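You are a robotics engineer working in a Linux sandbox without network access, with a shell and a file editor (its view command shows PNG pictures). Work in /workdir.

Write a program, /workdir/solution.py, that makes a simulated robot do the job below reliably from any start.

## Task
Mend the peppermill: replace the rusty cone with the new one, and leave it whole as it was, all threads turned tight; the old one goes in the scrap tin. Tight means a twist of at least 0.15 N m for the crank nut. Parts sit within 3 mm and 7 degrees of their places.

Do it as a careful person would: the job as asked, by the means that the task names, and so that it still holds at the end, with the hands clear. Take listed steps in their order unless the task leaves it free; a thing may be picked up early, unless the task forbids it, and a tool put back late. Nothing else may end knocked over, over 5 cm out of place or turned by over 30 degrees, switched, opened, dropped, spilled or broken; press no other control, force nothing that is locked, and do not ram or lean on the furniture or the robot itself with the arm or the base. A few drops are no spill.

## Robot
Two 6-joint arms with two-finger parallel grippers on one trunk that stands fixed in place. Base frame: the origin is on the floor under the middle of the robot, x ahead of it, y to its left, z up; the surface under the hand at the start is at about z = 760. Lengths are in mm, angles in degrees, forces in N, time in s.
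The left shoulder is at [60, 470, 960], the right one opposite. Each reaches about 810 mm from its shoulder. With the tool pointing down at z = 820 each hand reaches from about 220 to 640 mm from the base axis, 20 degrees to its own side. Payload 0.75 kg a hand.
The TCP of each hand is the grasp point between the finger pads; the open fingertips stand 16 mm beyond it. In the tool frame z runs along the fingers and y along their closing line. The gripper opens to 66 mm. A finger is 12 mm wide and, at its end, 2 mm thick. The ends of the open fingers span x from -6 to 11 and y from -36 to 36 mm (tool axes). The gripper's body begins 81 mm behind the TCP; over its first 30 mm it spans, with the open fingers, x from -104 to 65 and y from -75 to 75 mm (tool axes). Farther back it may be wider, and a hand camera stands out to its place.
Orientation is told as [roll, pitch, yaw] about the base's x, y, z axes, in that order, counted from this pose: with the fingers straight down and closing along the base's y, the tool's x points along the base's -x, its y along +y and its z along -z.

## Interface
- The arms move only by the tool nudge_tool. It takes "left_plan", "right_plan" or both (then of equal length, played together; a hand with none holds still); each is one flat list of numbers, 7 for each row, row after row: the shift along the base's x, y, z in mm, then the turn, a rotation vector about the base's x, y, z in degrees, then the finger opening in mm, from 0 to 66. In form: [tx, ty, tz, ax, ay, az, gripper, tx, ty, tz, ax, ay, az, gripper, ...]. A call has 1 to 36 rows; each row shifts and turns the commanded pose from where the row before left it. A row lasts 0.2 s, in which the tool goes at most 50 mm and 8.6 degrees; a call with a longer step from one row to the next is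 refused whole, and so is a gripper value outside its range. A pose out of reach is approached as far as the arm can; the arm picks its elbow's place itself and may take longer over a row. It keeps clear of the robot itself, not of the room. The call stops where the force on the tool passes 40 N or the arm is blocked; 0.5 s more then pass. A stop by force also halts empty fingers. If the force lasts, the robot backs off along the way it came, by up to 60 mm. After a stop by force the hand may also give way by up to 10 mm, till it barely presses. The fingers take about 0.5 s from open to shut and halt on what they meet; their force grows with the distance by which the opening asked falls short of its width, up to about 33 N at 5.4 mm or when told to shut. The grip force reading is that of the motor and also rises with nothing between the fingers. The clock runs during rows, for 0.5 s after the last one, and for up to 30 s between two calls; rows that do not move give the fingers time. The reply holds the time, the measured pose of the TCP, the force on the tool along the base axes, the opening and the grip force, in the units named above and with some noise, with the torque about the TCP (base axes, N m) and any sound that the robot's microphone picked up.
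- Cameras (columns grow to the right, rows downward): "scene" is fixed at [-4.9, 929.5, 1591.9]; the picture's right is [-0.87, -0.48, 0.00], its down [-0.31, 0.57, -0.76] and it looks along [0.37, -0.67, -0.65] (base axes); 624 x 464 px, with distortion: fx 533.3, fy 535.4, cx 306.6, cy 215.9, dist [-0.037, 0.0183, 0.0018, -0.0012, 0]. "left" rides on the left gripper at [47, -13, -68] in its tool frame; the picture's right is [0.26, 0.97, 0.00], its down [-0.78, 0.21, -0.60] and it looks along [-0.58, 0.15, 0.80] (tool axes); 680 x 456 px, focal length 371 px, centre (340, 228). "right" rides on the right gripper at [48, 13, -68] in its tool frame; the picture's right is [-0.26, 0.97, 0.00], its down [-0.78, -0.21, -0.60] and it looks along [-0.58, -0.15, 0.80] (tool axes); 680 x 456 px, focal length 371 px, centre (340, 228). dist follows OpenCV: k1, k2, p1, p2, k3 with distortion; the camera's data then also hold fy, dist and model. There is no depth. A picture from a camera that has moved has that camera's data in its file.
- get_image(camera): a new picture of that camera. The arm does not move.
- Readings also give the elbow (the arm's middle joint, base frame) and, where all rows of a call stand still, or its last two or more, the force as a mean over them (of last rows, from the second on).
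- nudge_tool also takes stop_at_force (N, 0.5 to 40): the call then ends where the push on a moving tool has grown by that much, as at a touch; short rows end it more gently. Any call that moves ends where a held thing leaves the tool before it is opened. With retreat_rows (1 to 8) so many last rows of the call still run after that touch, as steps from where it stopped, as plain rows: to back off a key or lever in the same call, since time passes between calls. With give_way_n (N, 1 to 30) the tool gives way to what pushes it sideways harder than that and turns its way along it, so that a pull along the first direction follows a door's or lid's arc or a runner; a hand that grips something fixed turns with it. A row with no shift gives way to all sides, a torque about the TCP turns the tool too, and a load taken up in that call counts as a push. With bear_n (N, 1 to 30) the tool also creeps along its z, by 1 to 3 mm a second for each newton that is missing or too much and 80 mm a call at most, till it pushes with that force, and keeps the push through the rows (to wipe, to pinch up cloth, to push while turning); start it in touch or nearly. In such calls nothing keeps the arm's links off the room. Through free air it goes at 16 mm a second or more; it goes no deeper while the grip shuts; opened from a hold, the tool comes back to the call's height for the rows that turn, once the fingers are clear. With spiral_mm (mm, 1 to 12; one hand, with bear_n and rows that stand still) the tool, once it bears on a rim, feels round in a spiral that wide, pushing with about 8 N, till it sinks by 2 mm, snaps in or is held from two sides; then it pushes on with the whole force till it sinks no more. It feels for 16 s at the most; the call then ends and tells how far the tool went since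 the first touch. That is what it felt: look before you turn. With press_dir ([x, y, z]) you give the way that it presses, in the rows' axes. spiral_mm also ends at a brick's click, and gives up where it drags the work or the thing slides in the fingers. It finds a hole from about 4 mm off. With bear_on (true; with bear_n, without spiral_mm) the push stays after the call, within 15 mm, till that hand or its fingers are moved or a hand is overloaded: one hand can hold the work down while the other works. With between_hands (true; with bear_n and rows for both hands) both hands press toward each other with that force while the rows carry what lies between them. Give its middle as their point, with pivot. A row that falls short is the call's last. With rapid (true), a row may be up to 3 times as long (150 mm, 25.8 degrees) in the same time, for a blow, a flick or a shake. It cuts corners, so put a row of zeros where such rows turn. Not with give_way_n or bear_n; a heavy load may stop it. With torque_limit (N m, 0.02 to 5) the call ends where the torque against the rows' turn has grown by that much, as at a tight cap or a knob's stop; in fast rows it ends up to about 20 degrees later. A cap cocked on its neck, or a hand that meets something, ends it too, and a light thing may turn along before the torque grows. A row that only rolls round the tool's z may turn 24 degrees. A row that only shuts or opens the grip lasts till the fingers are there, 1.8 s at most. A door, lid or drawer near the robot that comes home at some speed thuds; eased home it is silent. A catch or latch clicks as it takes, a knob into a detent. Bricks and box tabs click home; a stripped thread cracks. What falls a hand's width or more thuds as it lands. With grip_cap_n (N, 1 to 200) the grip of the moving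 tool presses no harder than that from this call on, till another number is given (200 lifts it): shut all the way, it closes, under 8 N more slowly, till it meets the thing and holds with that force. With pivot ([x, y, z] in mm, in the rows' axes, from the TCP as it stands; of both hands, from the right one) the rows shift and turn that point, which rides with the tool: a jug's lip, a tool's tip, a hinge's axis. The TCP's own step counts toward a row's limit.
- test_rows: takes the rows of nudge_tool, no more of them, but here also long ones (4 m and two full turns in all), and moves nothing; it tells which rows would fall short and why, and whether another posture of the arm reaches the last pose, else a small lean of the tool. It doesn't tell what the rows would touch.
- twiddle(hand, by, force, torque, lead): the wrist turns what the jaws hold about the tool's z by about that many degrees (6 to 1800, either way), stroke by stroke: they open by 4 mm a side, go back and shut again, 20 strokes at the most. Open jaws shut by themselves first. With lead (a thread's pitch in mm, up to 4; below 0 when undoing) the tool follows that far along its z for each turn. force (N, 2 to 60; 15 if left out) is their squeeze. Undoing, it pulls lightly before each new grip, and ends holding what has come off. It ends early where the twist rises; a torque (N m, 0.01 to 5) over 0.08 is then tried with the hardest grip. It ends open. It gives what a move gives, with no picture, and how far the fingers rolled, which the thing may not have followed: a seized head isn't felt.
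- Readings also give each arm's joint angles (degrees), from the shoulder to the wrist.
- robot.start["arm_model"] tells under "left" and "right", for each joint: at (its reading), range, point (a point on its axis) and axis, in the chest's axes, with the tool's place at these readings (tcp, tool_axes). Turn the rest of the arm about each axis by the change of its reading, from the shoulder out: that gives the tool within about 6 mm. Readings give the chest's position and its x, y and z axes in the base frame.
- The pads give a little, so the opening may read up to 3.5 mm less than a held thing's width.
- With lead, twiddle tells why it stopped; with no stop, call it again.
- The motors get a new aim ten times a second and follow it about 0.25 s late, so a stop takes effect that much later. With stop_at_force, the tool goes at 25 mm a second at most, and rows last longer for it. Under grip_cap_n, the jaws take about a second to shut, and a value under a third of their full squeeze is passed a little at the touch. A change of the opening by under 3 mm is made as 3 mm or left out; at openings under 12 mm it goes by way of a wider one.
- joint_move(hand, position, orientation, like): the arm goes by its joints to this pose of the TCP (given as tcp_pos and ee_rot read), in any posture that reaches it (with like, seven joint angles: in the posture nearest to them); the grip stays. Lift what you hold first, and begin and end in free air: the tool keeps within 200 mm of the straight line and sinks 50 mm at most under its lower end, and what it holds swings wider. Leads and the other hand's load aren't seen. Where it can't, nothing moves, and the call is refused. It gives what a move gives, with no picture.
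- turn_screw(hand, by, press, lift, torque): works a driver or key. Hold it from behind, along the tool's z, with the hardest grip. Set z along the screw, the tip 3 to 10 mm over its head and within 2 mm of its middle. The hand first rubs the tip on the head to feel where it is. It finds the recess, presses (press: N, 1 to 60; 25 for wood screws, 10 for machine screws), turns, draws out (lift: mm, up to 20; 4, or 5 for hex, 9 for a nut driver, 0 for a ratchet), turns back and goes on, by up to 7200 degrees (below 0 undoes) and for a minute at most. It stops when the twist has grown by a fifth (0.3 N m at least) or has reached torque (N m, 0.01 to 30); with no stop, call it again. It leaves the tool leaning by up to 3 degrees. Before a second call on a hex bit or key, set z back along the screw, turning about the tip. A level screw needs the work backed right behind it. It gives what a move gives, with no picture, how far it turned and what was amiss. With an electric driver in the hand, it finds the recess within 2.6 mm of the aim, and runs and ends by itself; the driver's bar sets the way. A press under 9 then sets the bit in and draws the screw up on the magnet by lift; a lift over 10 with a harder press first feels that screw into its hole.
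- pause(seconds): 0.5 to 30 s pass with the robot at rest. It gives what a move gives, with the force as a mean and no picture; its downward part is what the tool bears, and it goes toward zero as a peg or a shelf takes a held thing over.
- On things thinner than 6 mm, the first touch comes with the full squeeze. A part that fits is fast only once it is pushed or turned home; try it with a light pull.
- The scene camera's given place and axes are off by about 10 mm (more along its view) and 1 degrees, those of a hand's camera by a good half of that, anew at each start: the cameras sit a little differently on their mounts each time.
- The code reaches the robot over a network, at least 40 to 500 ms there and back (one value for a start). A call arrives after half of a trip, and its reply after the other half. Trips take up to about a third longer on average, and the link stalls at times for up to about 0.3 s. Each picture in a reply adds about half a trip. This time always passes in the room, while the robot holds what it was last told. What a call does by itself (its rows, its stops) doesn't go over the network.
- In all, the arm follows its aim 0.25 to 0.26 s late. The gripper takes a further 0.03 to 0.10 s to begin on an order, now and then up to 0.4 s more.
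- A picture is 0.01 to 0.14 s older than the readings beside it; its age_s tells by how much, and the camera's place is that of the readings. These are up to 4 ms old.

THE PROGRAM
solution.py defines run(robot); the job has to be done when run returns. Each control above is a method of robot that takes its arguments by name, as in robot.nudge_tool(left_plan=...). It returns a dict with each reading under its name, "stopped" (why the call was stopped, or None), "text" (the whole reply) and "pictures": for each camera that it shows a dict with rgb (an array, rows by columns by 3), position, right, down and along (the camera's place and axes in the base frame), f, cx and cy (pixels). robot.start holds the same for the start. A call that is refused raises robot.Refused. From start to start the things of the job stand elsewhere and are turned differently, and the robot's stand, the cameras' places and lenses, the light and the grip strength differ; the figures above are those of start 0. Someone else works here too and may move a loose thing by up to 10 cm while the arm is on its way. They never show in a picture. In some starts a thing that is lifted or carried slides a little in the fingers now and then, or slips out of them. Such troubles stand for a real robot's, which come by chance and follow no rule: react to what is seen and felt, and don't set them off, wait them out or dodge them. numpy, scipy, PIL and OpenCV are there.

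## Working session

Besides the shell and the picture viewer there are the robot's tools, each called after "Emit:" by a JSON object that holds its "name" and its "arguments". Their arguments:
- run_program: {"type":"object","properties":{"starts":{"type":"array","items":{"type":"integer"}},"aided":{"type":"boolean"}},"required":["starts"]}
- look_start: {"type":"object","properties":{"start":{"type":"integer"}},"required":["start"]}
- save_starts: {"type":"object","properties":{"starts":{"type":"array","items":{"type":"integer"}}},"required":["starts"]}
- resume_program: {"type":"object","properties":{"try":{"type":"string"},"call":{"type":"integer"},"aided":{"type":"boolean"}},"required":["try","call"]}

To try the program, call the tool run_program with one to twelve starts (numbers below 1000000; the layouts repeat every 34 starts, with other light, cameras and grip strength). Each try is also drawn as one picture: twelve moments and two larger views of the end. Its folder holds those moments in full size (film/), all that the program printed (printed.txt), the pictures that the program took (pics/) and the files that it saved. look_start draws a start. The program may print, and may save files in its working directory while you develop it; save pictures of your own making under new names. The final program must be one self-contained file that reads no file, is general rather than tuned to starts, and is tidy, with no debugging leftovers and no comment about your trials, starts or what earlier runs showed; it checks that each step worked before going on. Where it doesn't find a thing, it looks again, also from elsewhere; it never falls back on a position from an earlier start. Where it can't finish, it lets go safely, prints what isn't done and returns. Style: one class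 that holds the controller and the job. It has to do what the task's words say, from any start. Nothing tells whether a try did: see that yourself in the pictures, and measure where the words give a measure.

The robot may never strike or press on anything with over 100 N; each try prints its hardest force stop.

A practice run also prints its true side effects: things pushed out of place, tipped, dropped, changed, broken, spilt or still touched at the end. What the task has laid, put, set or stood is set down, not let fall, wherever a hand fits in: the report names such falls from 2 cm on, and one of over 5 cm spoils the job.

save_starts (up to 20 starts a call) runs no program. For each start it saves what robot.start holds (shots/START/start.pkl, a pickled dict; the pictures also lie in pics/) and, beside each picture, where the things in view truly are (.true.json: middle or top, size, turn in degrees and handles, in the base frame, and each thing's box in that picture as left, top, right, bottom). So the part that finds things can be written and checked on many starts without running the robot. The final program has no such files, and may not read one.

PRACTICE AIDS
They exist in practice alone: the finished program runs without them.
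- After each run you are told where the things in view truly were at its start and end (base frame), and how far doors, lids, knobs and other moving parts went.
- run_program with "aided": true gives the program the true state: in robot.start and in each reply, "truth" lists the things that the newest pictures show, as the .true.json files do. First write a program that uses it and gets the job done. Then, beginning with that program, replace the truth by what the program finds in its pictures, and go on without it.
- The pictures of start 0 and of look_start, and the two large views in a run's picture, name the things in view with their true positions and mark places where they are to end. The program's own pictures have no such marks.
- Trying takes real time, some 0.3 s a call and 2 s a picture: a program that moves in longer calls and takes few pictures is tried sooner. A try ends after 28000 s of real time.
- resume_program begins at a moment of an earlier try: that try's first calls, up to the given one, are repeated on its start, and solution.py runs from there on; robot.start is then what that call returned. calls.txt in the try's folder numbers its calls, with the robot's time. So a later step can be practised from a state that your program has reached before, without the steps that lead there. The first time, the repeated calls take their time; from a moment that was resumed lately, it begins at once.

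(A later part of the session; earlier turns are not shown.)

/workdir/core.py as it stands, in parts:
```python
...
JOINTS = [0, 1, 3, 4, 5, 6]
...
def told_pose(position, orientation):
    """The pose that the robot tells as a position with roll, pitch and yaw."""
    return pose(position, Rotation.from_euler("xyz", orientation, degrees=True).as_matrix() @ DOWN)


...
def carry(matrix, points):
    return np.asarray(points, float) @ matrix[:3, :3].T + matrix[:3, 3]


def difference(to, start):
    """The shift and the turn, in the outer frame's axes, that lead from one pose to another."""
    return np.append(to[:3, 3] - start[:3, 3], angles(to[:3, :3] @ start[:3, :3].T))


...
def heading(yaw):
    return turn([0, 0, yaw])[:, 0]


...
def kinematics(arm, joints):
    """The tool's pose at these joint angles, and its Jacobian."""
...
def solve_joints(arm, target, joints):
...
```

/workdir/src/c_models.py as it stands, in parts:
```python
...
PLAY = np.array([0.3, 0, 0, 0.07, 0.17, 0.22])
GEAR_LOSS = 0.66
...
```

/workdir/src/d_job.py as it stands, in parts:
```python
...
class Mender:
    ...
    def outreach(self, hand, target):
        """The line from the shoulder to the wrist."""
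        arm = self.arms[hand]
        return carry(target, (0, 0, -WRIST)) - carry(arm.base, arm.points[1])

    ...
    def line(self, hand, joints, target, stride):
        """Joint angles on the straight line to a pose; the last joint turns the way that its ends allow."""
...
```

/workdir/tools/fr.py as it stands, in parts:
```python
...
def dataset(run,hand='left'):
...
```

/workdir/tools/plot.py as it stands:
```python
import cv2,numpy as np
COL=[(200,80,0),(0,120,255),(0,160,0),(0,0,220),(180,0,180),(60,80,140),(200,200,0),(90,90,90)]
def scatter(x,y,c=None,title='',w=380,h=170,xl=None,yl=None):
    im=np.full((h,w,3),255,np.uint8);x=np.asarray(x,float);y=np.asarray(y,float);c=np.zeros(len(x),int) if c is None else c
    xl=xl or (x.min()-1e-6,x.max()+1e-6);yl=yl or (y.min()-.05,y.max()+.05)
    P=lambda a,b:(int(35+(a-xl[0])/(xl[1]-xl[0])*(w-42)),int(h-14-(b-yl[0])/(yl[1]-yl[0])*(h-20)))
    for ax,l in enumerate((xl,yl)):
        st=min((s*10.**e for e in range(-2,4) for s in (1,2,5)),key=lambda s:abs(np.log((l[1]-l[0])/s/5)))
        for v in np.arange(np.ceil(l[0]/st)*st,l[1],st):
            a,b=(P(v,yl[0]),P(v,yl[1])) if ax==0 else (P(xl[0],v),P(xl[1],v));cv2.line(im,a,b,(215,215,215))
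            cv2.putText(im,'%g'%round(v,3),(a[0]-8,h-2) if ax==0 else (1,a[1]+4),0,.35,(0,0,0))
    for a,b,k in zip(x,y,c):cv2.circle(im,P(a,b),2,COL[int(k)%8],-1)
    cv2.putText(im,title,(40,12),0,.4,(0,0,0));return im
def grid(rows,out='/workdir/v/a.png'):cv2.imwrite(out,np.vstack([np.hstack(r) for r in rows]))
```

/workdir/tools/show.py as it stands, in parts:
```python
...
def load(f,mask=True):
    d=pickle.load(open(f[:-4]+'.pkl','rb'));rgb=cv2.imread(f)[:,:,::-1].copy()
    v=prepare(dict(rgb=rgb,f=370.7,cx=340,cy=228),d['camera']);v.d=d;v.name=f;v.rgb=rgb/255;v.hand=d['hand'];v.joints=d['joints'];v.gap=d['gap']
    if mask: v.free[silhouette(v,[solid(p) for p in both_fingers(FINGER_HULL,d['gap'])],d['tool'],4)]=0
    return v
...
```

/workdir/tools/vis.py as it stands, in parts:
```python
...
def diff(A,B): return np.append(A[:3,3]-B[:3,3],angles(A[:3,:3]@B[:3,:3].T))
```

View /workdir/v/a.png

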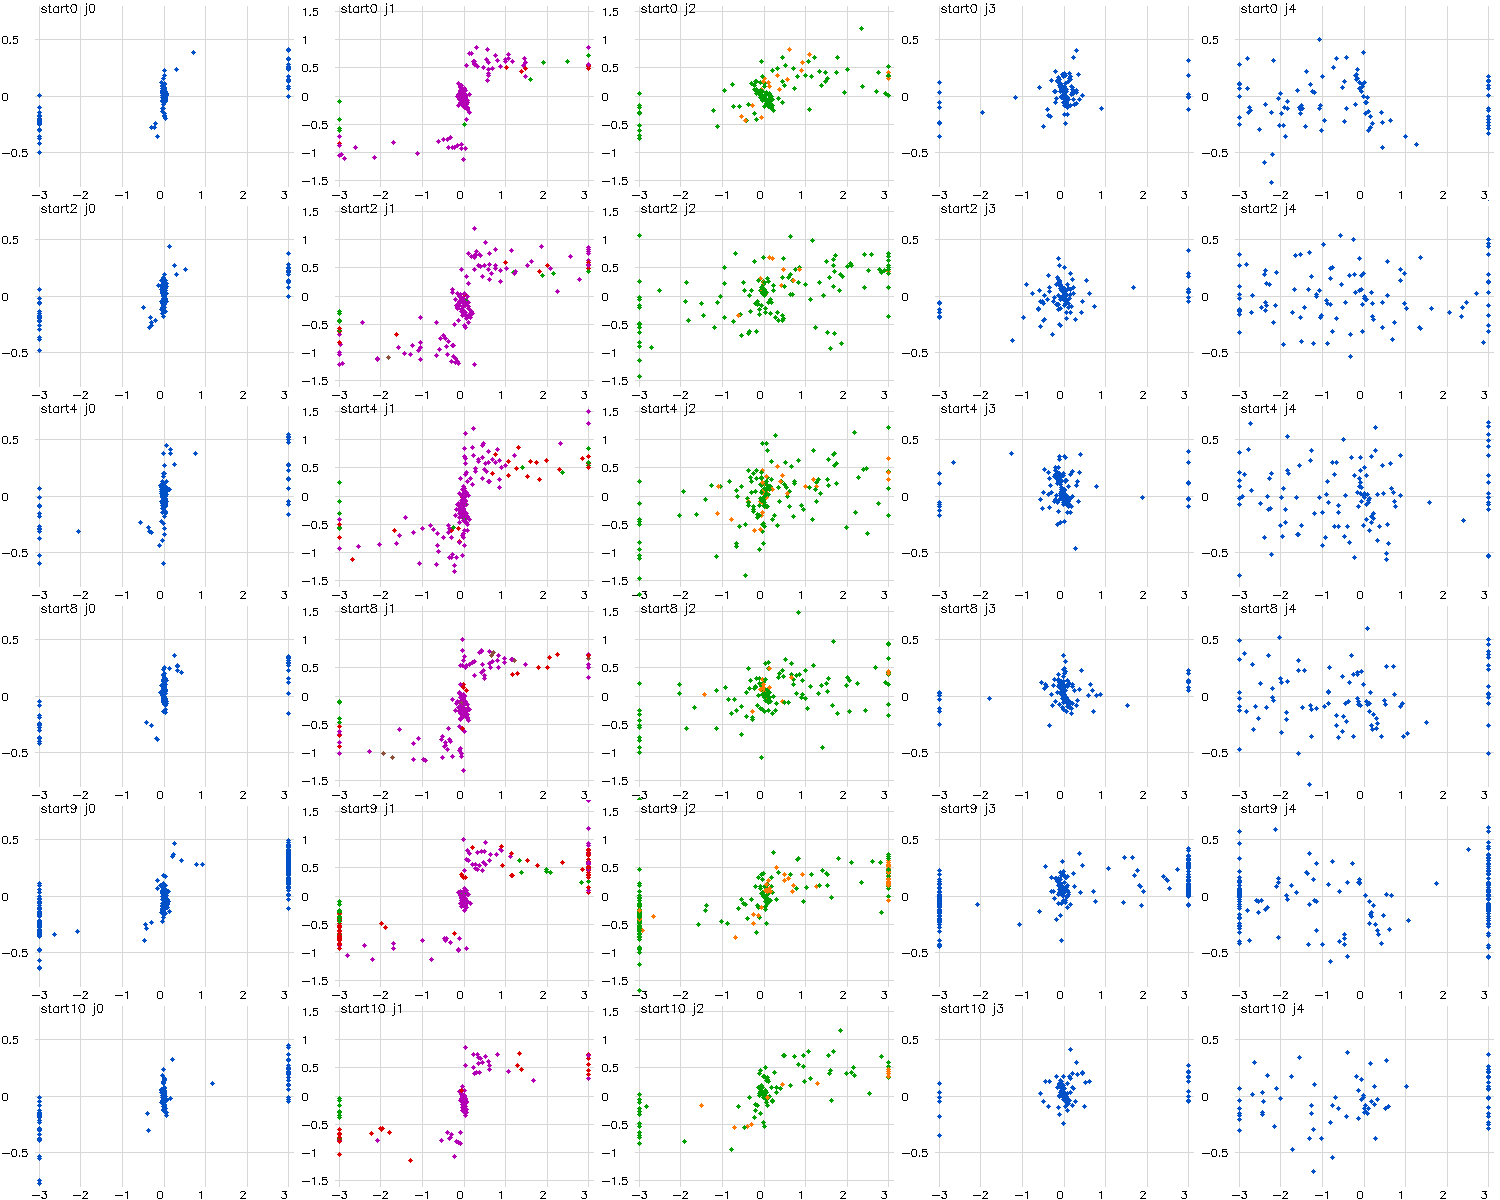

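```bash
cd /workdir && cat > tools/fr2.py <<'E'
from fr import *
m=Mender(SimpleNamespace(start=pickle.load(open('/workdir/shots/1/start.pkl','rb')))); A=m.arms['left']
rows=[]
for s in sys.argv[1:]:
    D=dataset('runs/'+s); R={n:r for n,k,a,r in pickle.load(open('runs/'+s+'/calls.pkl','rb'))}
    L=[];T=[];C=[]
    for d in D:
        J=kinematics(A,d['q1'])[1]; r=R[d['n']]
        tau=np.degrees(J[:3].T@np.array(r['left_ft_force']))/1000+J[3:].T@np.array(r['left_moment'])
        L.append(d['cs'][-1]-d['q1']-d['sag']);T.append(tau);C.append(d['n']//150)
    L,T=np.array(L),np.array(T)
    rows.append([scatter(L[:,j],T[:,j],C,'%s j%d'%(s[4:],j),w=300,h=240,xl=(-1.6,1.6) if j in (1,2) else (-.8,.8)) for j in range(5)])
grid(rows)
E
python3 tools/fr2.py 032_start0 032_start2 032_start4
```

```text
(no output)
```

View /workdir/v/a.png

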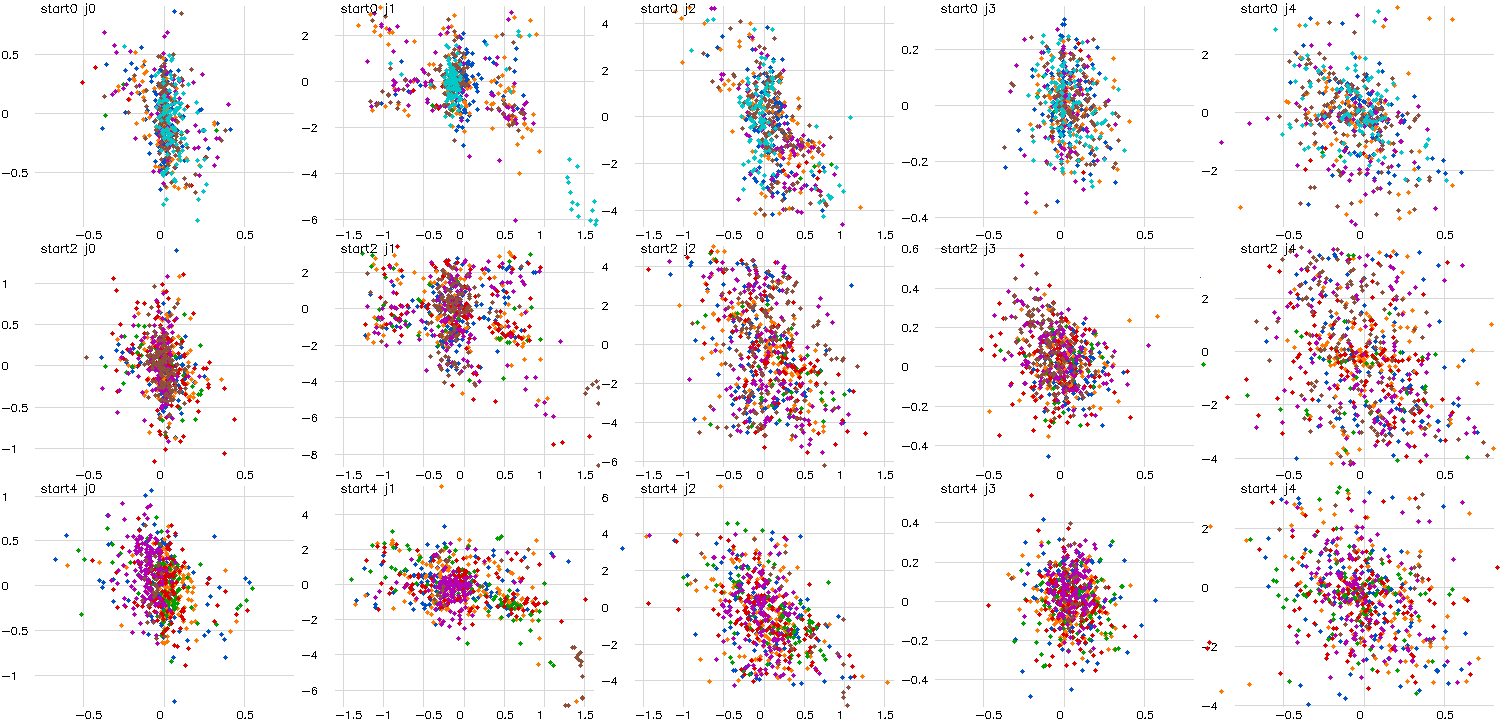

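```bash
cd /workdir && cat > tools/fr3.py <<'E'
from fr import *
m=Mender(SimpleNamespace(start=pickle.load(open('/workdir/shots/1/start.pkl','rb')))); A=m.arms['left']
rows=[];ALL=[]
for s in sys.argv[1:]:
    D=dataset('runs/'+s); out=[]
    for d in D:
        if d['gap']==0 or len(d['cs'])<4: continue
        dc=np.diff(d['cs'],axis=0); side=np.zeros(6)
        if np.abs(dc[-2:]).max()>.02: continue
        for j in range(6):
            run=0
            for x in dc[::-1,j]:
                if abs(x)>.03 and run and np.sign(x)!=np.sign(run): break
                run+=x
            side[j]=np.sign(run)*(abs(run)>(2.6,3,2.4,1.3,1.5,1.5)[j])
        res=d['cs'][-1]-d['q1']-d['sag']-side*(PLAY+GEAR_LOSS*abs(d['sag']))
        res[side==0]=np.nan
        out.append(np.r_[res,d['q1'],d['n'],side]); 
    O=np.array(out);ALL.append(O)
    ok=~np.isnan(O[:,[1,2,4]]).any(1)
    print(s,ok.sum(),np.nanmean(O[:,:6],0),np.nanstd(O[:,:6],0),np.corrcoef(O[ok][:,[1,2,4]].T)[[0,0,1],[1,2,2]])
O=np.vstack(ALL);c=np.concatenate([np.full(len(o),k) for k,o in enumerate(ALL)])
def sc(x,y,t,cc=c):
    ok=~np.isnan(x+y);return scatter(x[ok],y[ok],cc[ok],t,w=460,h=300)
grid([[sc(O[:,8],O[:,2],'res2 vs q2'),sc(O[:,2],O[:,1],'res1 vs res2'),sc(O[:,2],O[:,4],'res4 vs res2')],[sc(O[:,8],O[:,1],'res1 vs q2 by side',O[:,14]+1),sc(O[:,8],O[:,4],'res4 vs q2 by side',O[:,17]+1),sc(O[:,8],O[:,2],'res2 by side',O[:,15]+1)]])
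E
python3 tools/fr3.py 032_start0 032_start2 032_start4 032_start8 032_start9 032_start10
```

```text
032_start0 25 [-0.02 -0.08  0.06 -0.   -0.    0.07] [0.14 0.19 0.24 0.13 0.25 0.21] [-0.7   0.6  -0.46]
032_start2 28 [-0.01 -0.12  0.03 -0.04  0.08  0.06] [0.15 0.18 0.32 0.12 0.29 0.26] [-0.68  0.39 -0.44]
032_start4 24 [-0.03  0.06  0.01  0.05  0.06 -0.02] [0.23 0.25 0.45 0.2  0.33 0.32] [-0.69  0.2  -0.55]
032_start8 25 [-0.09 -0.06 -0.02  0.03  0.1  -0.02] [0.15 0.2  0.4  0.13 0.29 0.2 ] [-0.87  0.68 -0.72]
032_start9 141 [-0.01 -0.03 -0.    0.03  0.    0.04] [0.14 0.21 0.35 0.15 0.29 0.3 ] [-0.8   0.54 -0.53]
032_start10 29 [-0.06 -0.01  0.05  0.03  0.02 -0.02] [0.16 0.24 0.27 0.13 0.24 0.21] [-0.63  0.67 -0.51]
```

View /workdir/v/a.png

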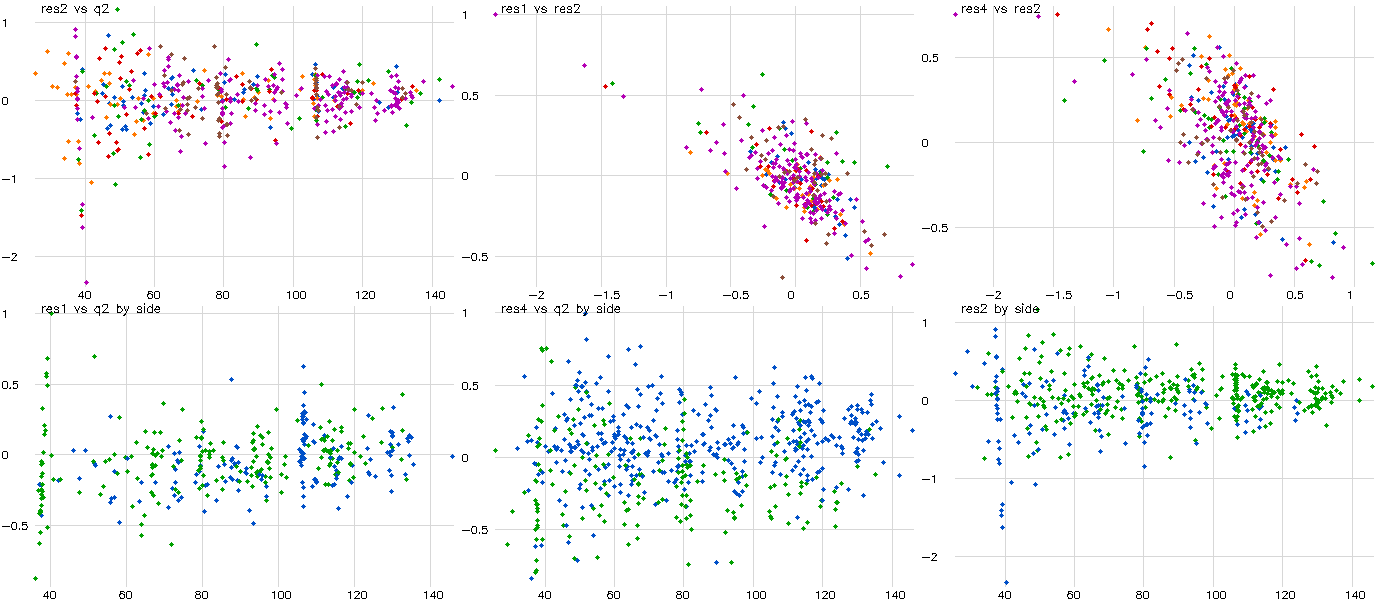

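```bash
cd /workdir && cat > tools/fr4.py <<'E'
from fr import *
m=Mender(SimpleNamespace(start=pickle.load(open('/workdir/shots/1/start.pkl','rb')))); A=m.arms['left']
out=[]
for k,s in enumerate(sys.argv[1:]):
    D=dataset('runs/'+s)
    for d in D:
        if d['gap']==0 or len(d['cs'])<4: continue
        dc=np.diff(d['cs'],axis=0); side=np.zeros(6)
        if np.abs(dc[-2:]).max()>.02: continue
        for j in range(6):
            run=0
            for x in dc[::-1,j]:
                if abs(x)>.03 and run and np.sign(x)!=np.sign(run): break
                run+=x
            side[j]=np.sign(run)*(abs(run)>(1.6,2.4,2,1.3,1.2,1.5)[j])
        if not side[[1,2,4]].all(): continue
        res=d['cs'][-1]-d['q1']-d['sag']-side*(PLAY+GEAR_LOSS*abs(d['sag'])); res[side==0]=0
        C,J=kinematics(A,d['cs'][-1]); e=J@res; rad=heading(-d['q1'][0]); tan=np.cross((0,0,1),rad)
        step=difference(C,kinematics(A,d['cs'][-4])[0])
        w=J[:,:3]@res[:3]; w=w[:3]+np.cross(np.radians(w[3:]),-200*C[:3,2]); line=m.outreach('left',C); line/=norm(line)
        ws=(carry(C,(0,0,-200))-carry(kinematics(A,d['cs'][-4])[0],(0,0,-200)))@line
        out.append(np.r_[e[:3]@rad,e[2],e[3:]@tan,w@line,k,d['n'],C[:3,3],e[:3],ws,side[4],len(dc),d['q1'][2]])
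O=np.array(out);c=O[:,4]
print(len(O),O[:,:4].std(0),np.corrcoef(O[:,:4].T))
same=(c[1:]==c[:-1])&(np.diff(O[:,5])<=2)
print('auto',[np.corrcoef(O[1:,j][same],O[:-1,j][same])[0,1] for j in range(4)],same.sum())
def sc(x,y,t,cc=c): return scatter(x,y,cc,t,w=460,h=260)
grid([[sc(O[:,6]%1,O[:,9],'ex vs frac x'),sc(O[:,8]%1,O[:,11],'ez vs frac z'),sc(O[:,8]%2,O[:,11],'ez vs z%2')],[sc(O[:,12],O[:,3],'wrist along vs last step'),sc(O[:,5],O[:,3],'wrist along vs n'),sc(O[:,2],O[:,3],'wrist along vs pitch',O[:,13]+1)],[sc(O[:,14],O[:,3],'wrist along vs rows'),sc(O[:,15],O[:,3],'vs q2'),sc(O[:,0],O[:,1],'ez vs erad')]])
E
python3 tools/fr4.py 032_start0 032_start2 032_start4 032_start8 032_start9 032_start10
```

```text
299 [1.16 1.19 0.3  0.8 ] [[ 1.    0.42 -0.72  0.69]
 [ 0.42  1.   -0.63  0.41]
 [-0.72 -0.63  1.   -0.15]
 [ 0.69  0.41 -0.15  1.  ]]
auto [np.float64(-0.041746661853012734), np.float64(-0.18315399352929007), np.float64(-0.09025931886809607), np.float64(-0.00950575355160698)] 122
```

View /workdir/v/a.png

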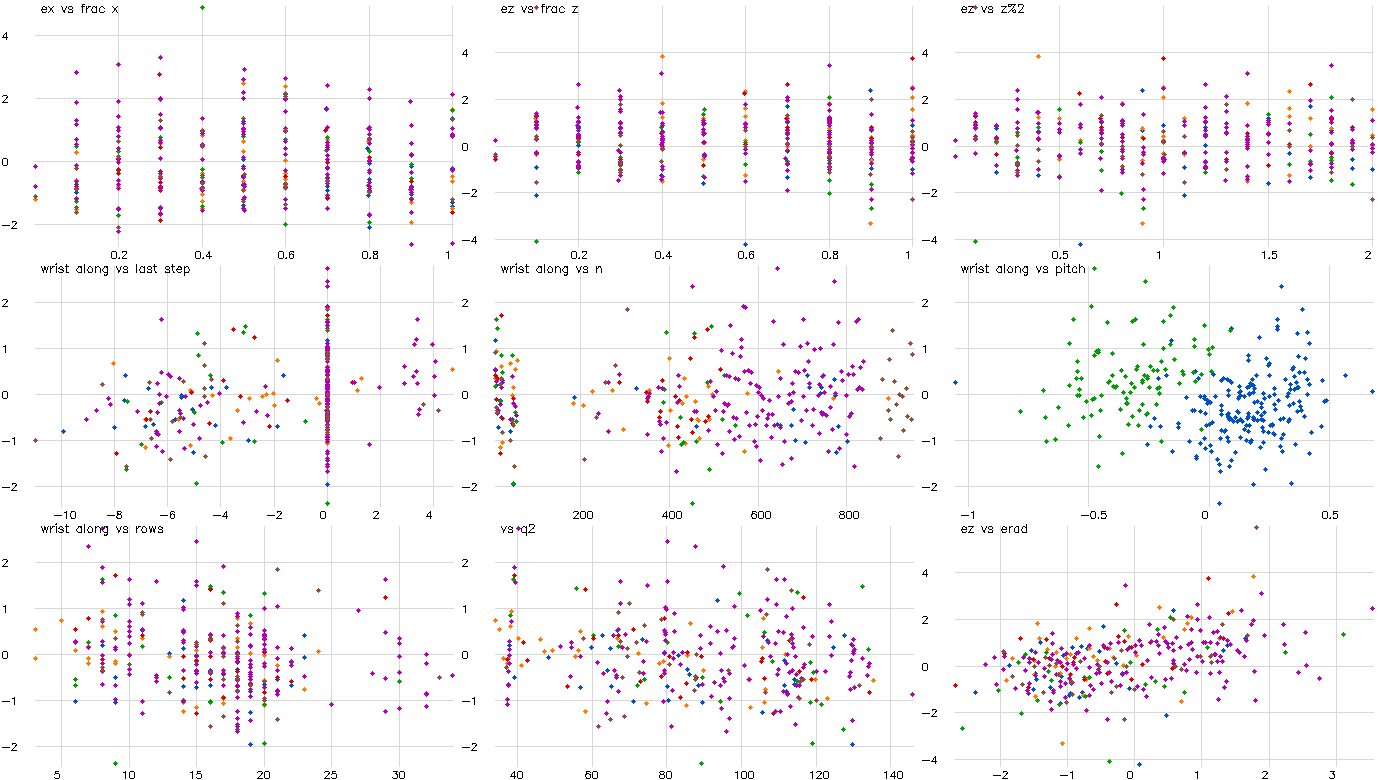

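```bash
cd /workdir && cat > tools/fr5.py <<'E'
from fr import *
m=Mender(SimpleNamespace(start=pickle.load(open('/workdir/shots/1/start.pkl','rb')))); A=m.arms['left']
D=dataset('runs/032_start4')
for d in D:
    if 79<d['n']<102 and d['n'] not in (89,90,91): print(d['n'],len(d['cs'])-1,'dcmd',(d['cs'][-1]-d['cs'][0])[[1,2,4]],'move',(d['q1']-d['q0'])[[1,2,4]],'lag0',(d['cs'][-1]-d['q0']-d['sag'])[[1,2,4]],'lag',(d['cs'][-1]-d['q1']-d['sag'])[[1,2,4]],'sag',d['sag'][[1,2,4]])
rows=[]
for s in ('032_start2','032_start4','032_start0'):
    D=dataset('runs/'+s); Z=[d for d in D if np.abs(np.diff(d['cs'],axis=0)).max()<.01]; Rl=[d for d in D if len(d['cs'])==2 and abs(d['cs'][1,5]-d['cs'][0,5])<1.5]
    print(s,'zero',len(Z),np.std([d['q1']-d['q0'] for d in Z],0),'relax',len(Rl),np.std([d['q1']-d['q0'] for d in Rl],0))
    rows.append([scatter([d['cs'][1,j]-d['cs'][0,j] for d in Rl],[d['q1'][j]-d['q0'][j] for d in Rl],[d['gap']==0 for d in Rl],s+' relax move vs dcmd j%d'%j,w=400,h=220) for j in (1,2,4)])
grid(rows)
E
python3 tools/fr5.py
```

```text
80 3 dcmd [-2.03  3.02 -1.97] move [-0.19  1.68 -1.59] lag0 [-1.29  2.43 -1.94] lag [-1.1   0.75 -0.34] sag [-1.2  -0.57 -0.  ]
81 6 dcmd [-0.25  0.56  0.35] move [-0.33  0.84  0.3 ] lag0 [-1.35  1.31 -0.  ] lag [-1.02  0.46 -0.3 ] sag [-1.19 -0.57  0.01]
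82 6 dcmd [ 0.71 -0.11 -0.55] move [-0.07  0.72 -1.26] lag0 [-0.3   0.35 -0.85] lag [-0.24 -0.37  0.41] sag [-1.19 -0.57  0.  ]
83 4 dcmd [-1.16  3.23 -2.82] move [-0.3   2.39 -2.29] lag0 [-1.39  2.86 -2.41] lag [-1.09  0.47 -0.12] sag [-1.19 -0.58 -0.  ]
84 4 dcmd [ 0.67  1.76 -1.64] move [-0.01  1.69 -1.49] lag0 [-0.42  2.23 -1.76] lag [-0.41  0.54 -0.26] sag [-1.19 -0.58  0.  ]
85 21 dcmd [-0.04 -0.31 -0.1 ] move [-0.02  0.34 -0.4 ] lag0 [-0.45  0.22 -0.37] lag [-0.44 -0.12  0.03] sag [-1.2  -0.58 -0.  ]
87 1 dcmd [-0.39  1.02 -0.42] move [-0.16  0.96 -0.73] lag0 [-0.83  0.91 -0.39] lag [-0.66 -0.06  0.34] sag [-1.19 -0.58 -0.  ]
88 2 dcmd [0. 0. 0.] move [0.06 0.03 0.12] lag0 [-0.66 -0.06  0.34] lag [-0.72 -0.09  0.21] sag [-1.19 -0.58  0.  ]
92 36 dcmd [-1.07 -0.74 -0.25] move [-0.79 -0.44 -0.47] lag0 [-1.32 -0.86  0.04] lag [-0.53 -0.41  0.51] sag [-1.19 -0.58 -0.01]
93 3 dcmd [ 0.   -0.02 -0.  ] move [ 0.1  -0.25  0.48] lag0 [-0.53 -0.44  0.5 ] lag [-0.62 -0.18  0.02] sag [-1.19 -0.58 -0.01]
95 6 dcmd [ 0.85  2.2  -0.54] move [-0.08  2.04 -0.48] lag0 [ 0.22  2.01 -0.54] lag [ 0.31 -0.02 -0.06] sag [-1.19 -0.57  0.01]
96 3 dcmd [-0.63 -1.03  0.04] move [-0.08 -0.1  -0.1 ] lag0 [-0.33 -1.05 -0.02] lag [-0.24 -0.96  0.08] sag [-1.19 -0.58  0.  ]
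97 6 dcmd [-0.05 -0.5  -0.06] move [ 0.11 -1.4   0.23] lag0 [-0.29 -1.45  0.03] lag [-0.4  -0.06 -0.2 ] sag [-1.19 -0.58 -0.01]
98 3 dcmd [0.08 0.76 0.2 ] move [-0.01  0.94 -0.5 ] lag0 [-0.32  0.7  -0.  ] lag [-0.3  -0.25  0.5 ] sag [-1.19 -0.58 -0.  ]
99 6 dcmd [ 0.   -0.22 -0.35] move [-0.08 -0.11  0.12] lag0 [-0.3  -0.47  0.15] lag [-0.22 -0.35  0.03] sag [-1.19 -0.58 -0.  ]
100 6 dcmd [-0.09 -0.08  0.09] move [ 0.02 -0.4   0.24] lag0 [-0.31 -0.44  0.13] lag [-0.33 -0.04 -0.11] sag [-1.19 -0.58 -0.01]
101 3 dcmd [0.02 0.45 0.18] move [-0.02  0.08  0.23] lag0 [-0.32  0.41  0.07] lag [-0.3   0.33 -0.16] sag [-1.19 -0.58 -0.  ]
032_start2 zero 93 [0.04 0.09 0.22 0.15 0.28 0.14] relax 62 [0.02 0.08 0.23 0.06 0.26 0.2 ]
032_start4 zero 90 [0.04 0.06 0.16 0.11 0.23 0.13] relax 62 [0.01 0.06 0.16 0.04 0.19 0.15]
032_start0 zero 91 [0.04 0.04 0.08 0.11 0.15 0.16] relax 62 [0.01 0.04 0.07 0.04 0.12 0.14]
```

View /workdir/v/a.png

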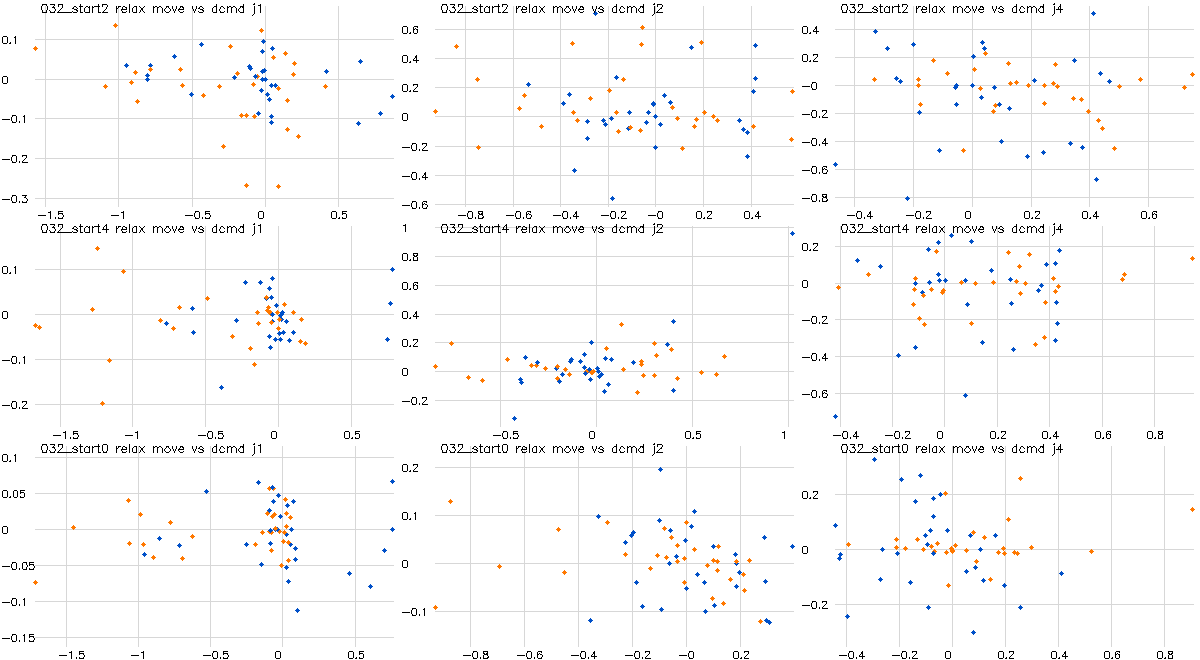

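```bash
cd /workdir && cat > tools/fr6.py <<'E'
from fr import *
np.set_printoptions(precision=3)
rows=[]
for s in (2,4,0):
    m=Mender(SimpleNamespace(start=pickle.load(open('/workdir/shots/%d/start.pkl'%s,'rb')))); A=m.arms['left']
    calls=pickle.load(open('runs/032_start%d/calls.pkl'%s,'rb'))
    Q=[];P=[];E=[];Z=[];prev=None;V=[];R=[]
    for n,k,a,r in calls:
        if k=='get_image':
            d=pickle.load(open('runs/032_start%d/v%03d.pkl'%(s,n),'rb'))
            if d['hand']=='left': V.append(np.r_[d['joints']-Q[-1]])
            continue
        q=np.array(r['left_joint angles'])[JOINTS]; T=told_pose(r['left_tcp_pos'],r['left_ee_rot'])
        p=solve_joints(A,T,q)
        if prev is not None and 'right_plan' in a: R.append(np.r_[q-prev[0],difference(T,prev[1])])
        if prev is not None and 'left_plan' in a and not np.reshape(a['left_plan'],(-1,7))[:,:6].any(): Z.append(np.r_[q-prev[0],difference(T,prev[1])])
        prev=q,T;Q.append(q);P.append(p);E.append(difference(T,kinematics(A,q)[0]))
    Q,P,E=map(np.array,(Q,P,E))
    print(s,'pose-joint mean',(P-Q).mean(0),'std',(P-Q).std(0)); print('  cart',E.mean(0),E.std(0)); print('  zero rows',np.std(Z,0)); print('  idle',np.median(np.abs(R),0)*1.48,np.std(R,0)); print('  cam-joint',np.mean(V,0),np.std(V,0))
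    rows.append([scatter(np.arange(len(Q)),(P-Q)[:,j],None,'%d j%d'%(s,j),w=400,h=200) for j in (1,2,4)])
grid(rows)
E
python3 tools/fr6.py; python3 -c "
import pickle;s=pickle.load(open('/workdir/shots/2/start.pkl','rb'));p=s['pictures']['left'];print({k:v for k,v in p.items() if k!='rgb'})"
```

```text
2 pose-joint mean [-0.018  0.015 -0.024  0.004  0.007 -0.017] std [0.034 0.063 0.112 0.045 0.076 0.049]
  cart [ 0.122  0.078 -0.015 -0.003  0.001  0.001] [0.246 0.262 0.324 0.046 0.05  0.05 ]
  zero rows [0.053 0.066 0.184 0.161 0.259 0.147 0.533 0.67  0.94  0.191 0.16  0.126]
  idle [0. 0. 0. 0. 0. 0. 0. 0. 0. 0. 0. 0.] [0.027 0.036 0.043 0.    0.019 0.032 0.122 0.111 0.123 0.022 0.029 0.031]
  cam-joint [ 0.006  0.076 -0.181  0.048  0.108 -0.03 ] [0.064 0.176 0.332 0.038 0.161 0.081]
4 pose-joint mean [ 0.001 -0.026  0.033 -0.004 -0.006  0.004] std [0.037 0.049 0.079 0.04  0.065 0.047]
  cart [-0.072  0.061  0.056  0.002 -0.001  0.002] [0.259 0.268 0.308 0.046 0.051 0.048]
  zero rows [0.039 0.054 0.137 0.101 0.222 0.116 0.556 0.509 0.715 0.138 0.141 0.114]
  idle [0.    0.    0.    0.    0.    0.    0.148 0.148 0.148 0.    0.    0.   ] [0.034 0.043 0.047 0.027 0.016 0.028 0.159 0.132 0.131 0.026 0.041 0.039]
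  cam-joint [ 0.033 -0.09   0.128 -0.04  -0.05   0.079] [0.077 0.159 0.291 0.04  0.133 0.077]
0 pose-joint mean [-0.002  0.012 -0.04   0.004  0.027  0.   ] std [0.036 0.048 0.073 0.041 0.059 0.046]
  cart [ 0.058 -0.025  0.107 -0.002 -0.     0.002] [0.239 0.232 0.287 0.047 0.05  0.048]
  zero rows [0.036 0.032 0.065 0.109 0.136 0.142 0.351 0.356 0.226 0.111 0.106 0.102]
  idle [0. 0. 0. 0. 0. 0. 0. 0. 0. 0. 0. 0.] [0.027 0.036 0.036 0.014 0.015 0.021 0.107 0.095 0.1   0.019 0.032 0.031]
  cam-joint [ 0.024  0.005 -0.004  0.024 -0.045  0.013] [0.041 0.097 0.156 0.039 0.087 0.05 ]
{'position': array([ 263. ,  156.7, 1164.5]), 'right': array([-0.2508,  0.9678,  0.0191]), 'down': array([0.7851, 0.1919, 0.5888]), 'along': array([ 0.5663,  0.1627, -0.808 ]), 'f': 370.7, 'cx': 340.0, 'cy': 228.0, 'age_s': 0.029}
```

View /workdir/v/a.png

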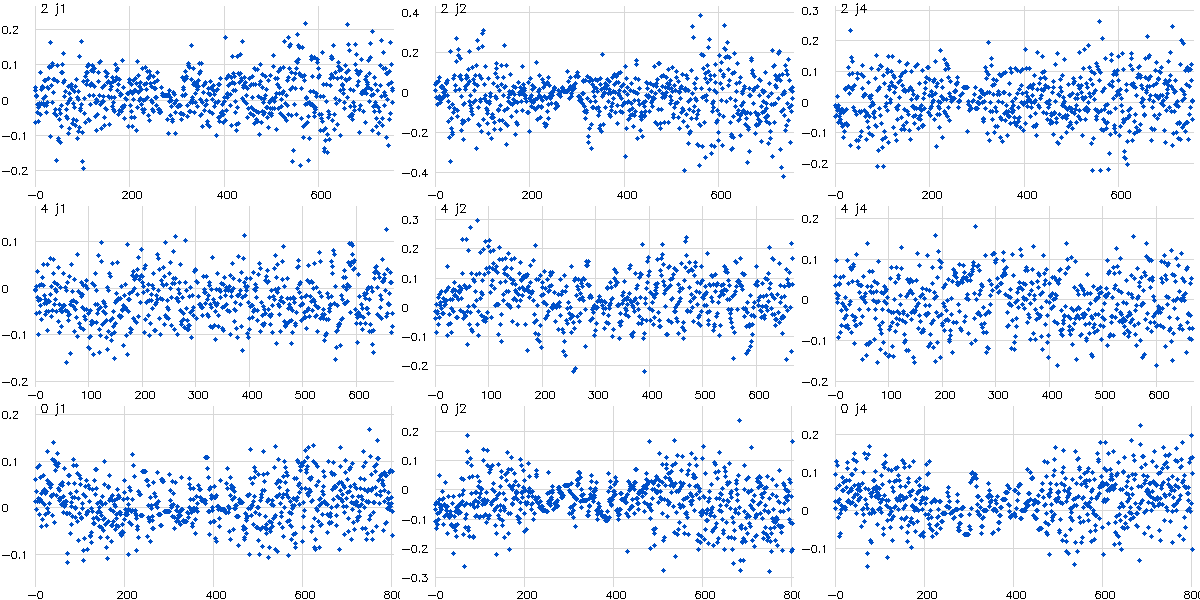

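```bash
cd /workdir && cat > tools/fr7.py <<'E'
from fr import *
np.set_printoptions(precision=2)
rows=[]
for s in (2,4,0):
    m=Mender(SimpleNamespace(start=pickle.load(open('/workdir/shots/%d/start.pkl'%s,'rb')))); A=m.arms['left']
    calls=pickle.load(open('runs/032_start%d/calls.pkl'%s,'rb'));V=[]
    for n,k,a,r in calls:
        if k=='get_image':
            d=pickle.load(open('runs/032_start%d/v%03d.pkl'%(s,n),'rb'))
            if d['hand']=='left':
                C=kinematics(A,d['joints'])[0]
                V.append(np.r_[difference(inv(T)@C,np.eye(4)),d['joints']-q,q,n])
                if s==4 and n<140 and n>70: print(n,V[-1][:12],q[5])
            continue
        q=np.array(r['left_joint angles'])[JOINTS]; T=told_pose(r['left_tcp_pos'],r['left_ee_rot'])
    V=np.array(V);print(s,V[:,:6].mean(0),V[:,:6].std(0))
    rows.append([scatter(V[:,17],V[:,j],V[:,18]//200,'%d tool d%d vs roll'%(s,j),w=300,h=200) for j in (0,1,2,3,4)])
grid(rows)
print(calls[100][3].keys() if calls[100][1]=='get_image' else [c[3] for c in calls if c[1]=='get_image'][0]['text'][:600])
E
python3 tools/fr7.py
```

```text
2 [-0.52  0.09 -0.15  0.04  0.    0.03] [0.39 0.45 0.2  0.04 0.04 0.03]
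79 [-0.11 -0.36 -0.14 -0.05  0.02 -0.02  0.06  0.04  0.05 -0.09 -0.03  0.1 ] 1.6
86 [-1.17 -0.95 -0.26 -0.04 -0.03 -0.05  0.03 -0.5   0.84  0.03 -0.38  0.1 ] -133.1
94 [-0.94 -1.14  0.01 -0.04  0.04  0.02 -0.01 -0.52  0.93 -0.01 -0.43  0.08] -133.5
110 [-1.1  -0.95 -0.18 -0.02  0.04 -0.06  0.07 -0.44  0.83 -0.05 -0.38  0.08] -133.6
123 [-1.11 -1.02  0.14 -0.01  0.03 -0.03  0.03 -0.48  0.85 -0.03 -0.42  0.06] -133.6
139 [-1.11 -0.99  0.04 -0.02 -0.02 -0.04  0.01 -0.53  0.89 -0.03 -0.4   0.14] -133.6
4 [-0.43 -0.4  -0.08 -0.02 -0.01 -0.03] [0.43 0.32 0.15 0.04 0.03 0.03]
0 [ 0.08  0.08  0.18  0.   -0.06  0.01] [0.31 0.37 0.19 0.05 0.04 0.03]
taken
```

View /workdir/v/a.png

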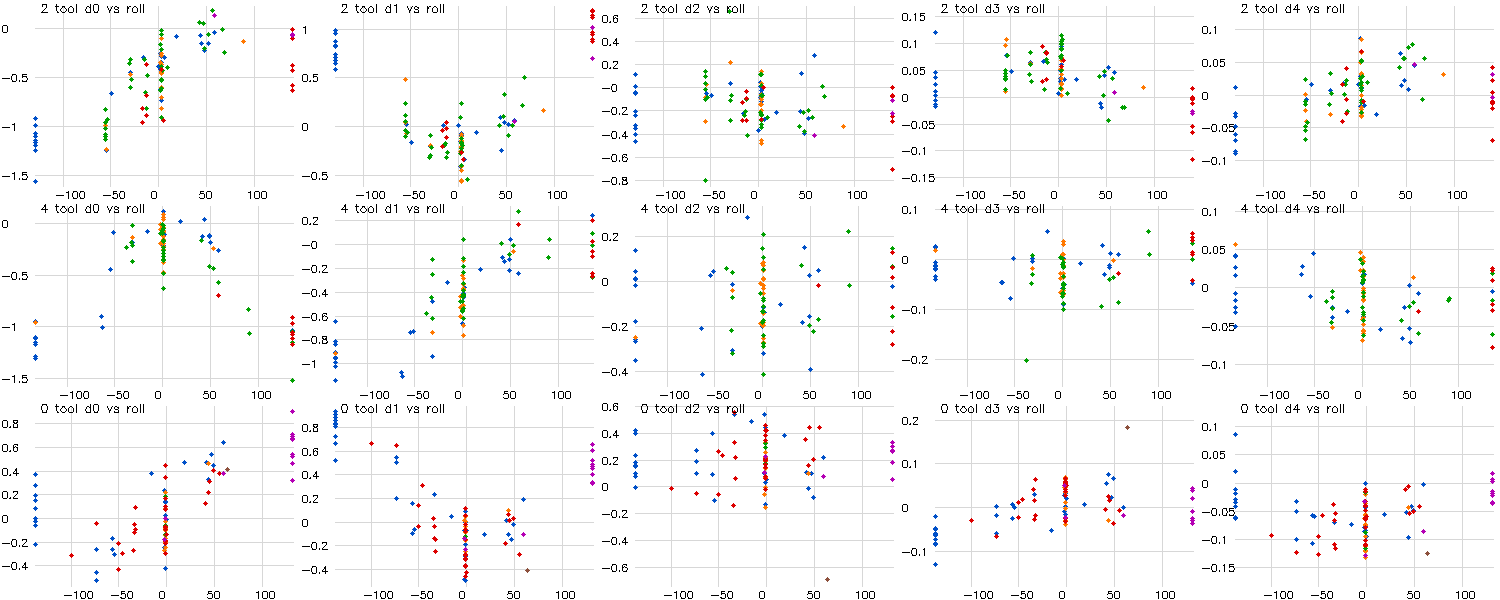

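```bash
cd /workdir && cat > tools/clut.py <<'E'
import json,glob,numpy as np,cv2,pickle,collections
T=collections.defaultdict(dict)
for s in range(34):
    for f in glob.glob(f'shots/{s}/pics/*.true.json'):
        d=json.load(open(f)); d=d if isinstance(d,list) else d.get('things',d)
        for t in d:
            if 'centre' in t: T[t['name']][s]=t
im=np.full((1000,1300,3),255,np.uint8)
P=lambda p:(int(1300-(p[1]+500)*.72),int(1000-(p[0]-100)*.95))
for v in range(-400,1300,100): cv2.line(im,P((100,v)),P((1150,v)),(230,230,230));cv2.putText(im,str(v),P((110,v)),0,.4,(0,0,0))
for v in range(200,1200,100): cv2.line(im,P((v,-500)),P((v,1300)),(230,230,230));cv2.putText(im,str(v),P((v,1290)),0,.4,(0,0,0))
rs=np.random.default_rng(1)
for n,d in T.items():
    c=np.array([t['centre'] for t in d.values()]); t0=list(d.values())[0]
    if n in('brass hopper','hopper lid','mill crank','crank nut','new cone','rusty cone') : continue
    print(n,len(d),c.min(0),c.max(0),t0.get('size'))
    col=tuple(int(x) for x in rs.integers(0,200,3))
    for t in d.values():
        a=np.radians(t['yaw']);R=np.array([[np.cos(a),-np.sin(a)],[np.sin(a),np.cos(a)]]);z=np.array(t['size'][:2])/2
        cv2.polylines(im,[np.array([P(R@(z*k)+t['centre'][:2]) for k in((1,1),(1,-1),(-1,-1),(-1,1))])],True,col)
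    cv2.putText(im,n,P(c.mean(0)),0,.5,(0,0,0),1)
cv2.imwrite('v/a.png',im)
E
python3 tools/clut.py
```

```text
peppermill 34 [331.  38. 851.] [469. 163. 851.] [114.0, 126.0, 183.0]
scrap tin 34 [ 363. -222.  772.] [ 535. -100.  772.] [110.0, 90.0, 25.0]
tea towel 1 [500. 909. 761.] [500. 909. 761.] NoneTraceback (most recent call last):
  File "/workdir/tools/clut.py", line 19, in <module>
    a=np.radians(t['yaw']);R=np.array([[np.cos(a),-np.sin(a)],[np.sin(a),np.cos(a)]]);z=np.array(t['size'][:2])/2
                 ~^^^^^^^
KeyError: 'yaw'
```

View /workdir/v/a.png

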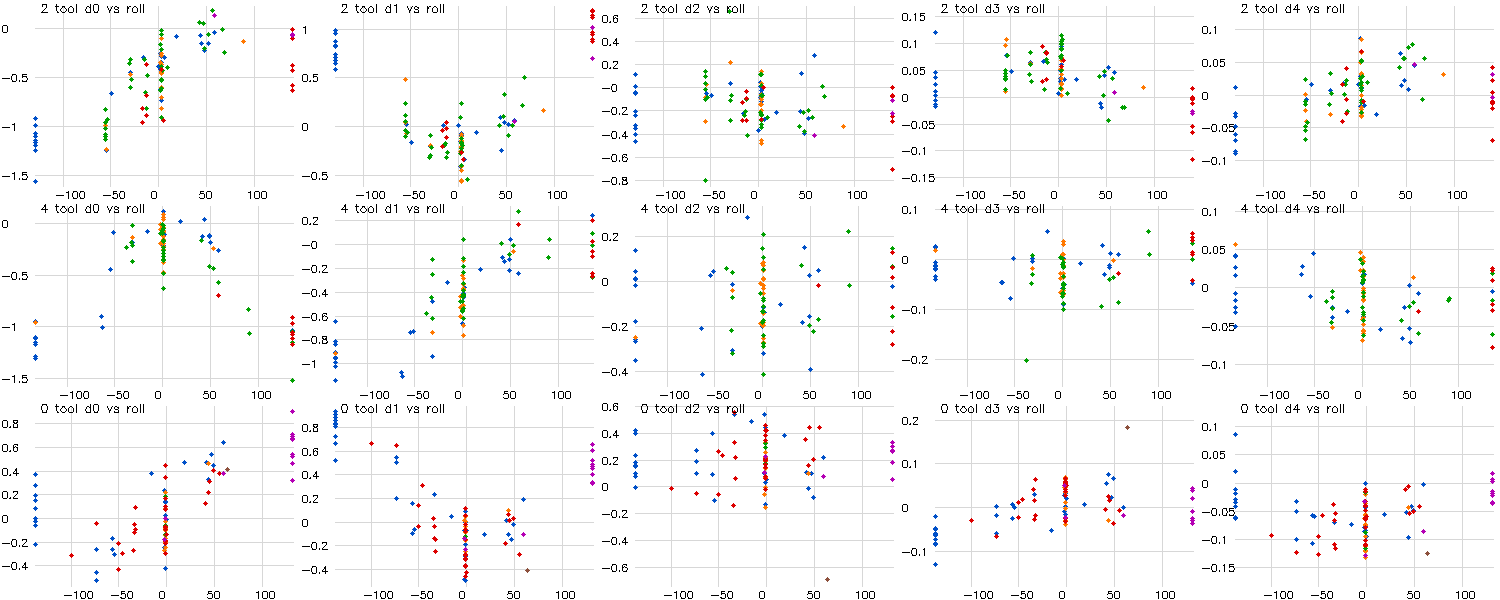

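```bash
cd /workdir && python3 - <<'E'
s=open('tools/clut.py').read()
s=s.replace("if 'centre' in t: T","if 'size' in t and 'yaw' in t and 'centre' in t: T")
s=s.replace("im=np.full","""for f in glob.glob('runs/0[123]*/state_*.pkl'):
    if f.startswith('runs/032_start9') and int(f.split('_')[-1][:-4])>480: continue
    try: d=pickle.load(open(f,'rb'))[2]
    except Exception: continue
    for t in d.values():
        if 'size' in t and 'yaw' in t and 'centre' in t: T[t['name']].setdefault(int(f.split('start')[1].split('/')[0]),t)
im=np.full""")
open('tools/clut.py','w').write(s)
E
python3 tools/clut.py
```

```text
peppermill 34 [331.  38. 851.] [469. 163. 851.] [114.0, 126.0, 183.0]
scrap tin 34 [ 363. -222.  772.] [ 535. -100.  772.] [110.0, 90.0, 25.0]
spares board 33 [363. 271. 771.] [518. 443. 771.] [100.0, 100.0, 22.0]
peppermill leaflet 23 [628.  19. 893.] [771. 202. 893.] [420.0, 193.0, 265.0]
nutcracker 11 [654. 386. 789.] [873. 529. 789.] [90.0, 345.0, 58.0]
crisper box 10 [725. 606. 846.] [825. 706. 846.] [200.0, 400.0, 170.0]
wire fridge shelf 1 [744. 965. 782.] [744. 965. 782.] [378.0, 456.0, 10.0]
crisper cover 1 [740. 965. 764.] [740. 965. 764.] [360.0, 440.0, 6.0]
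```

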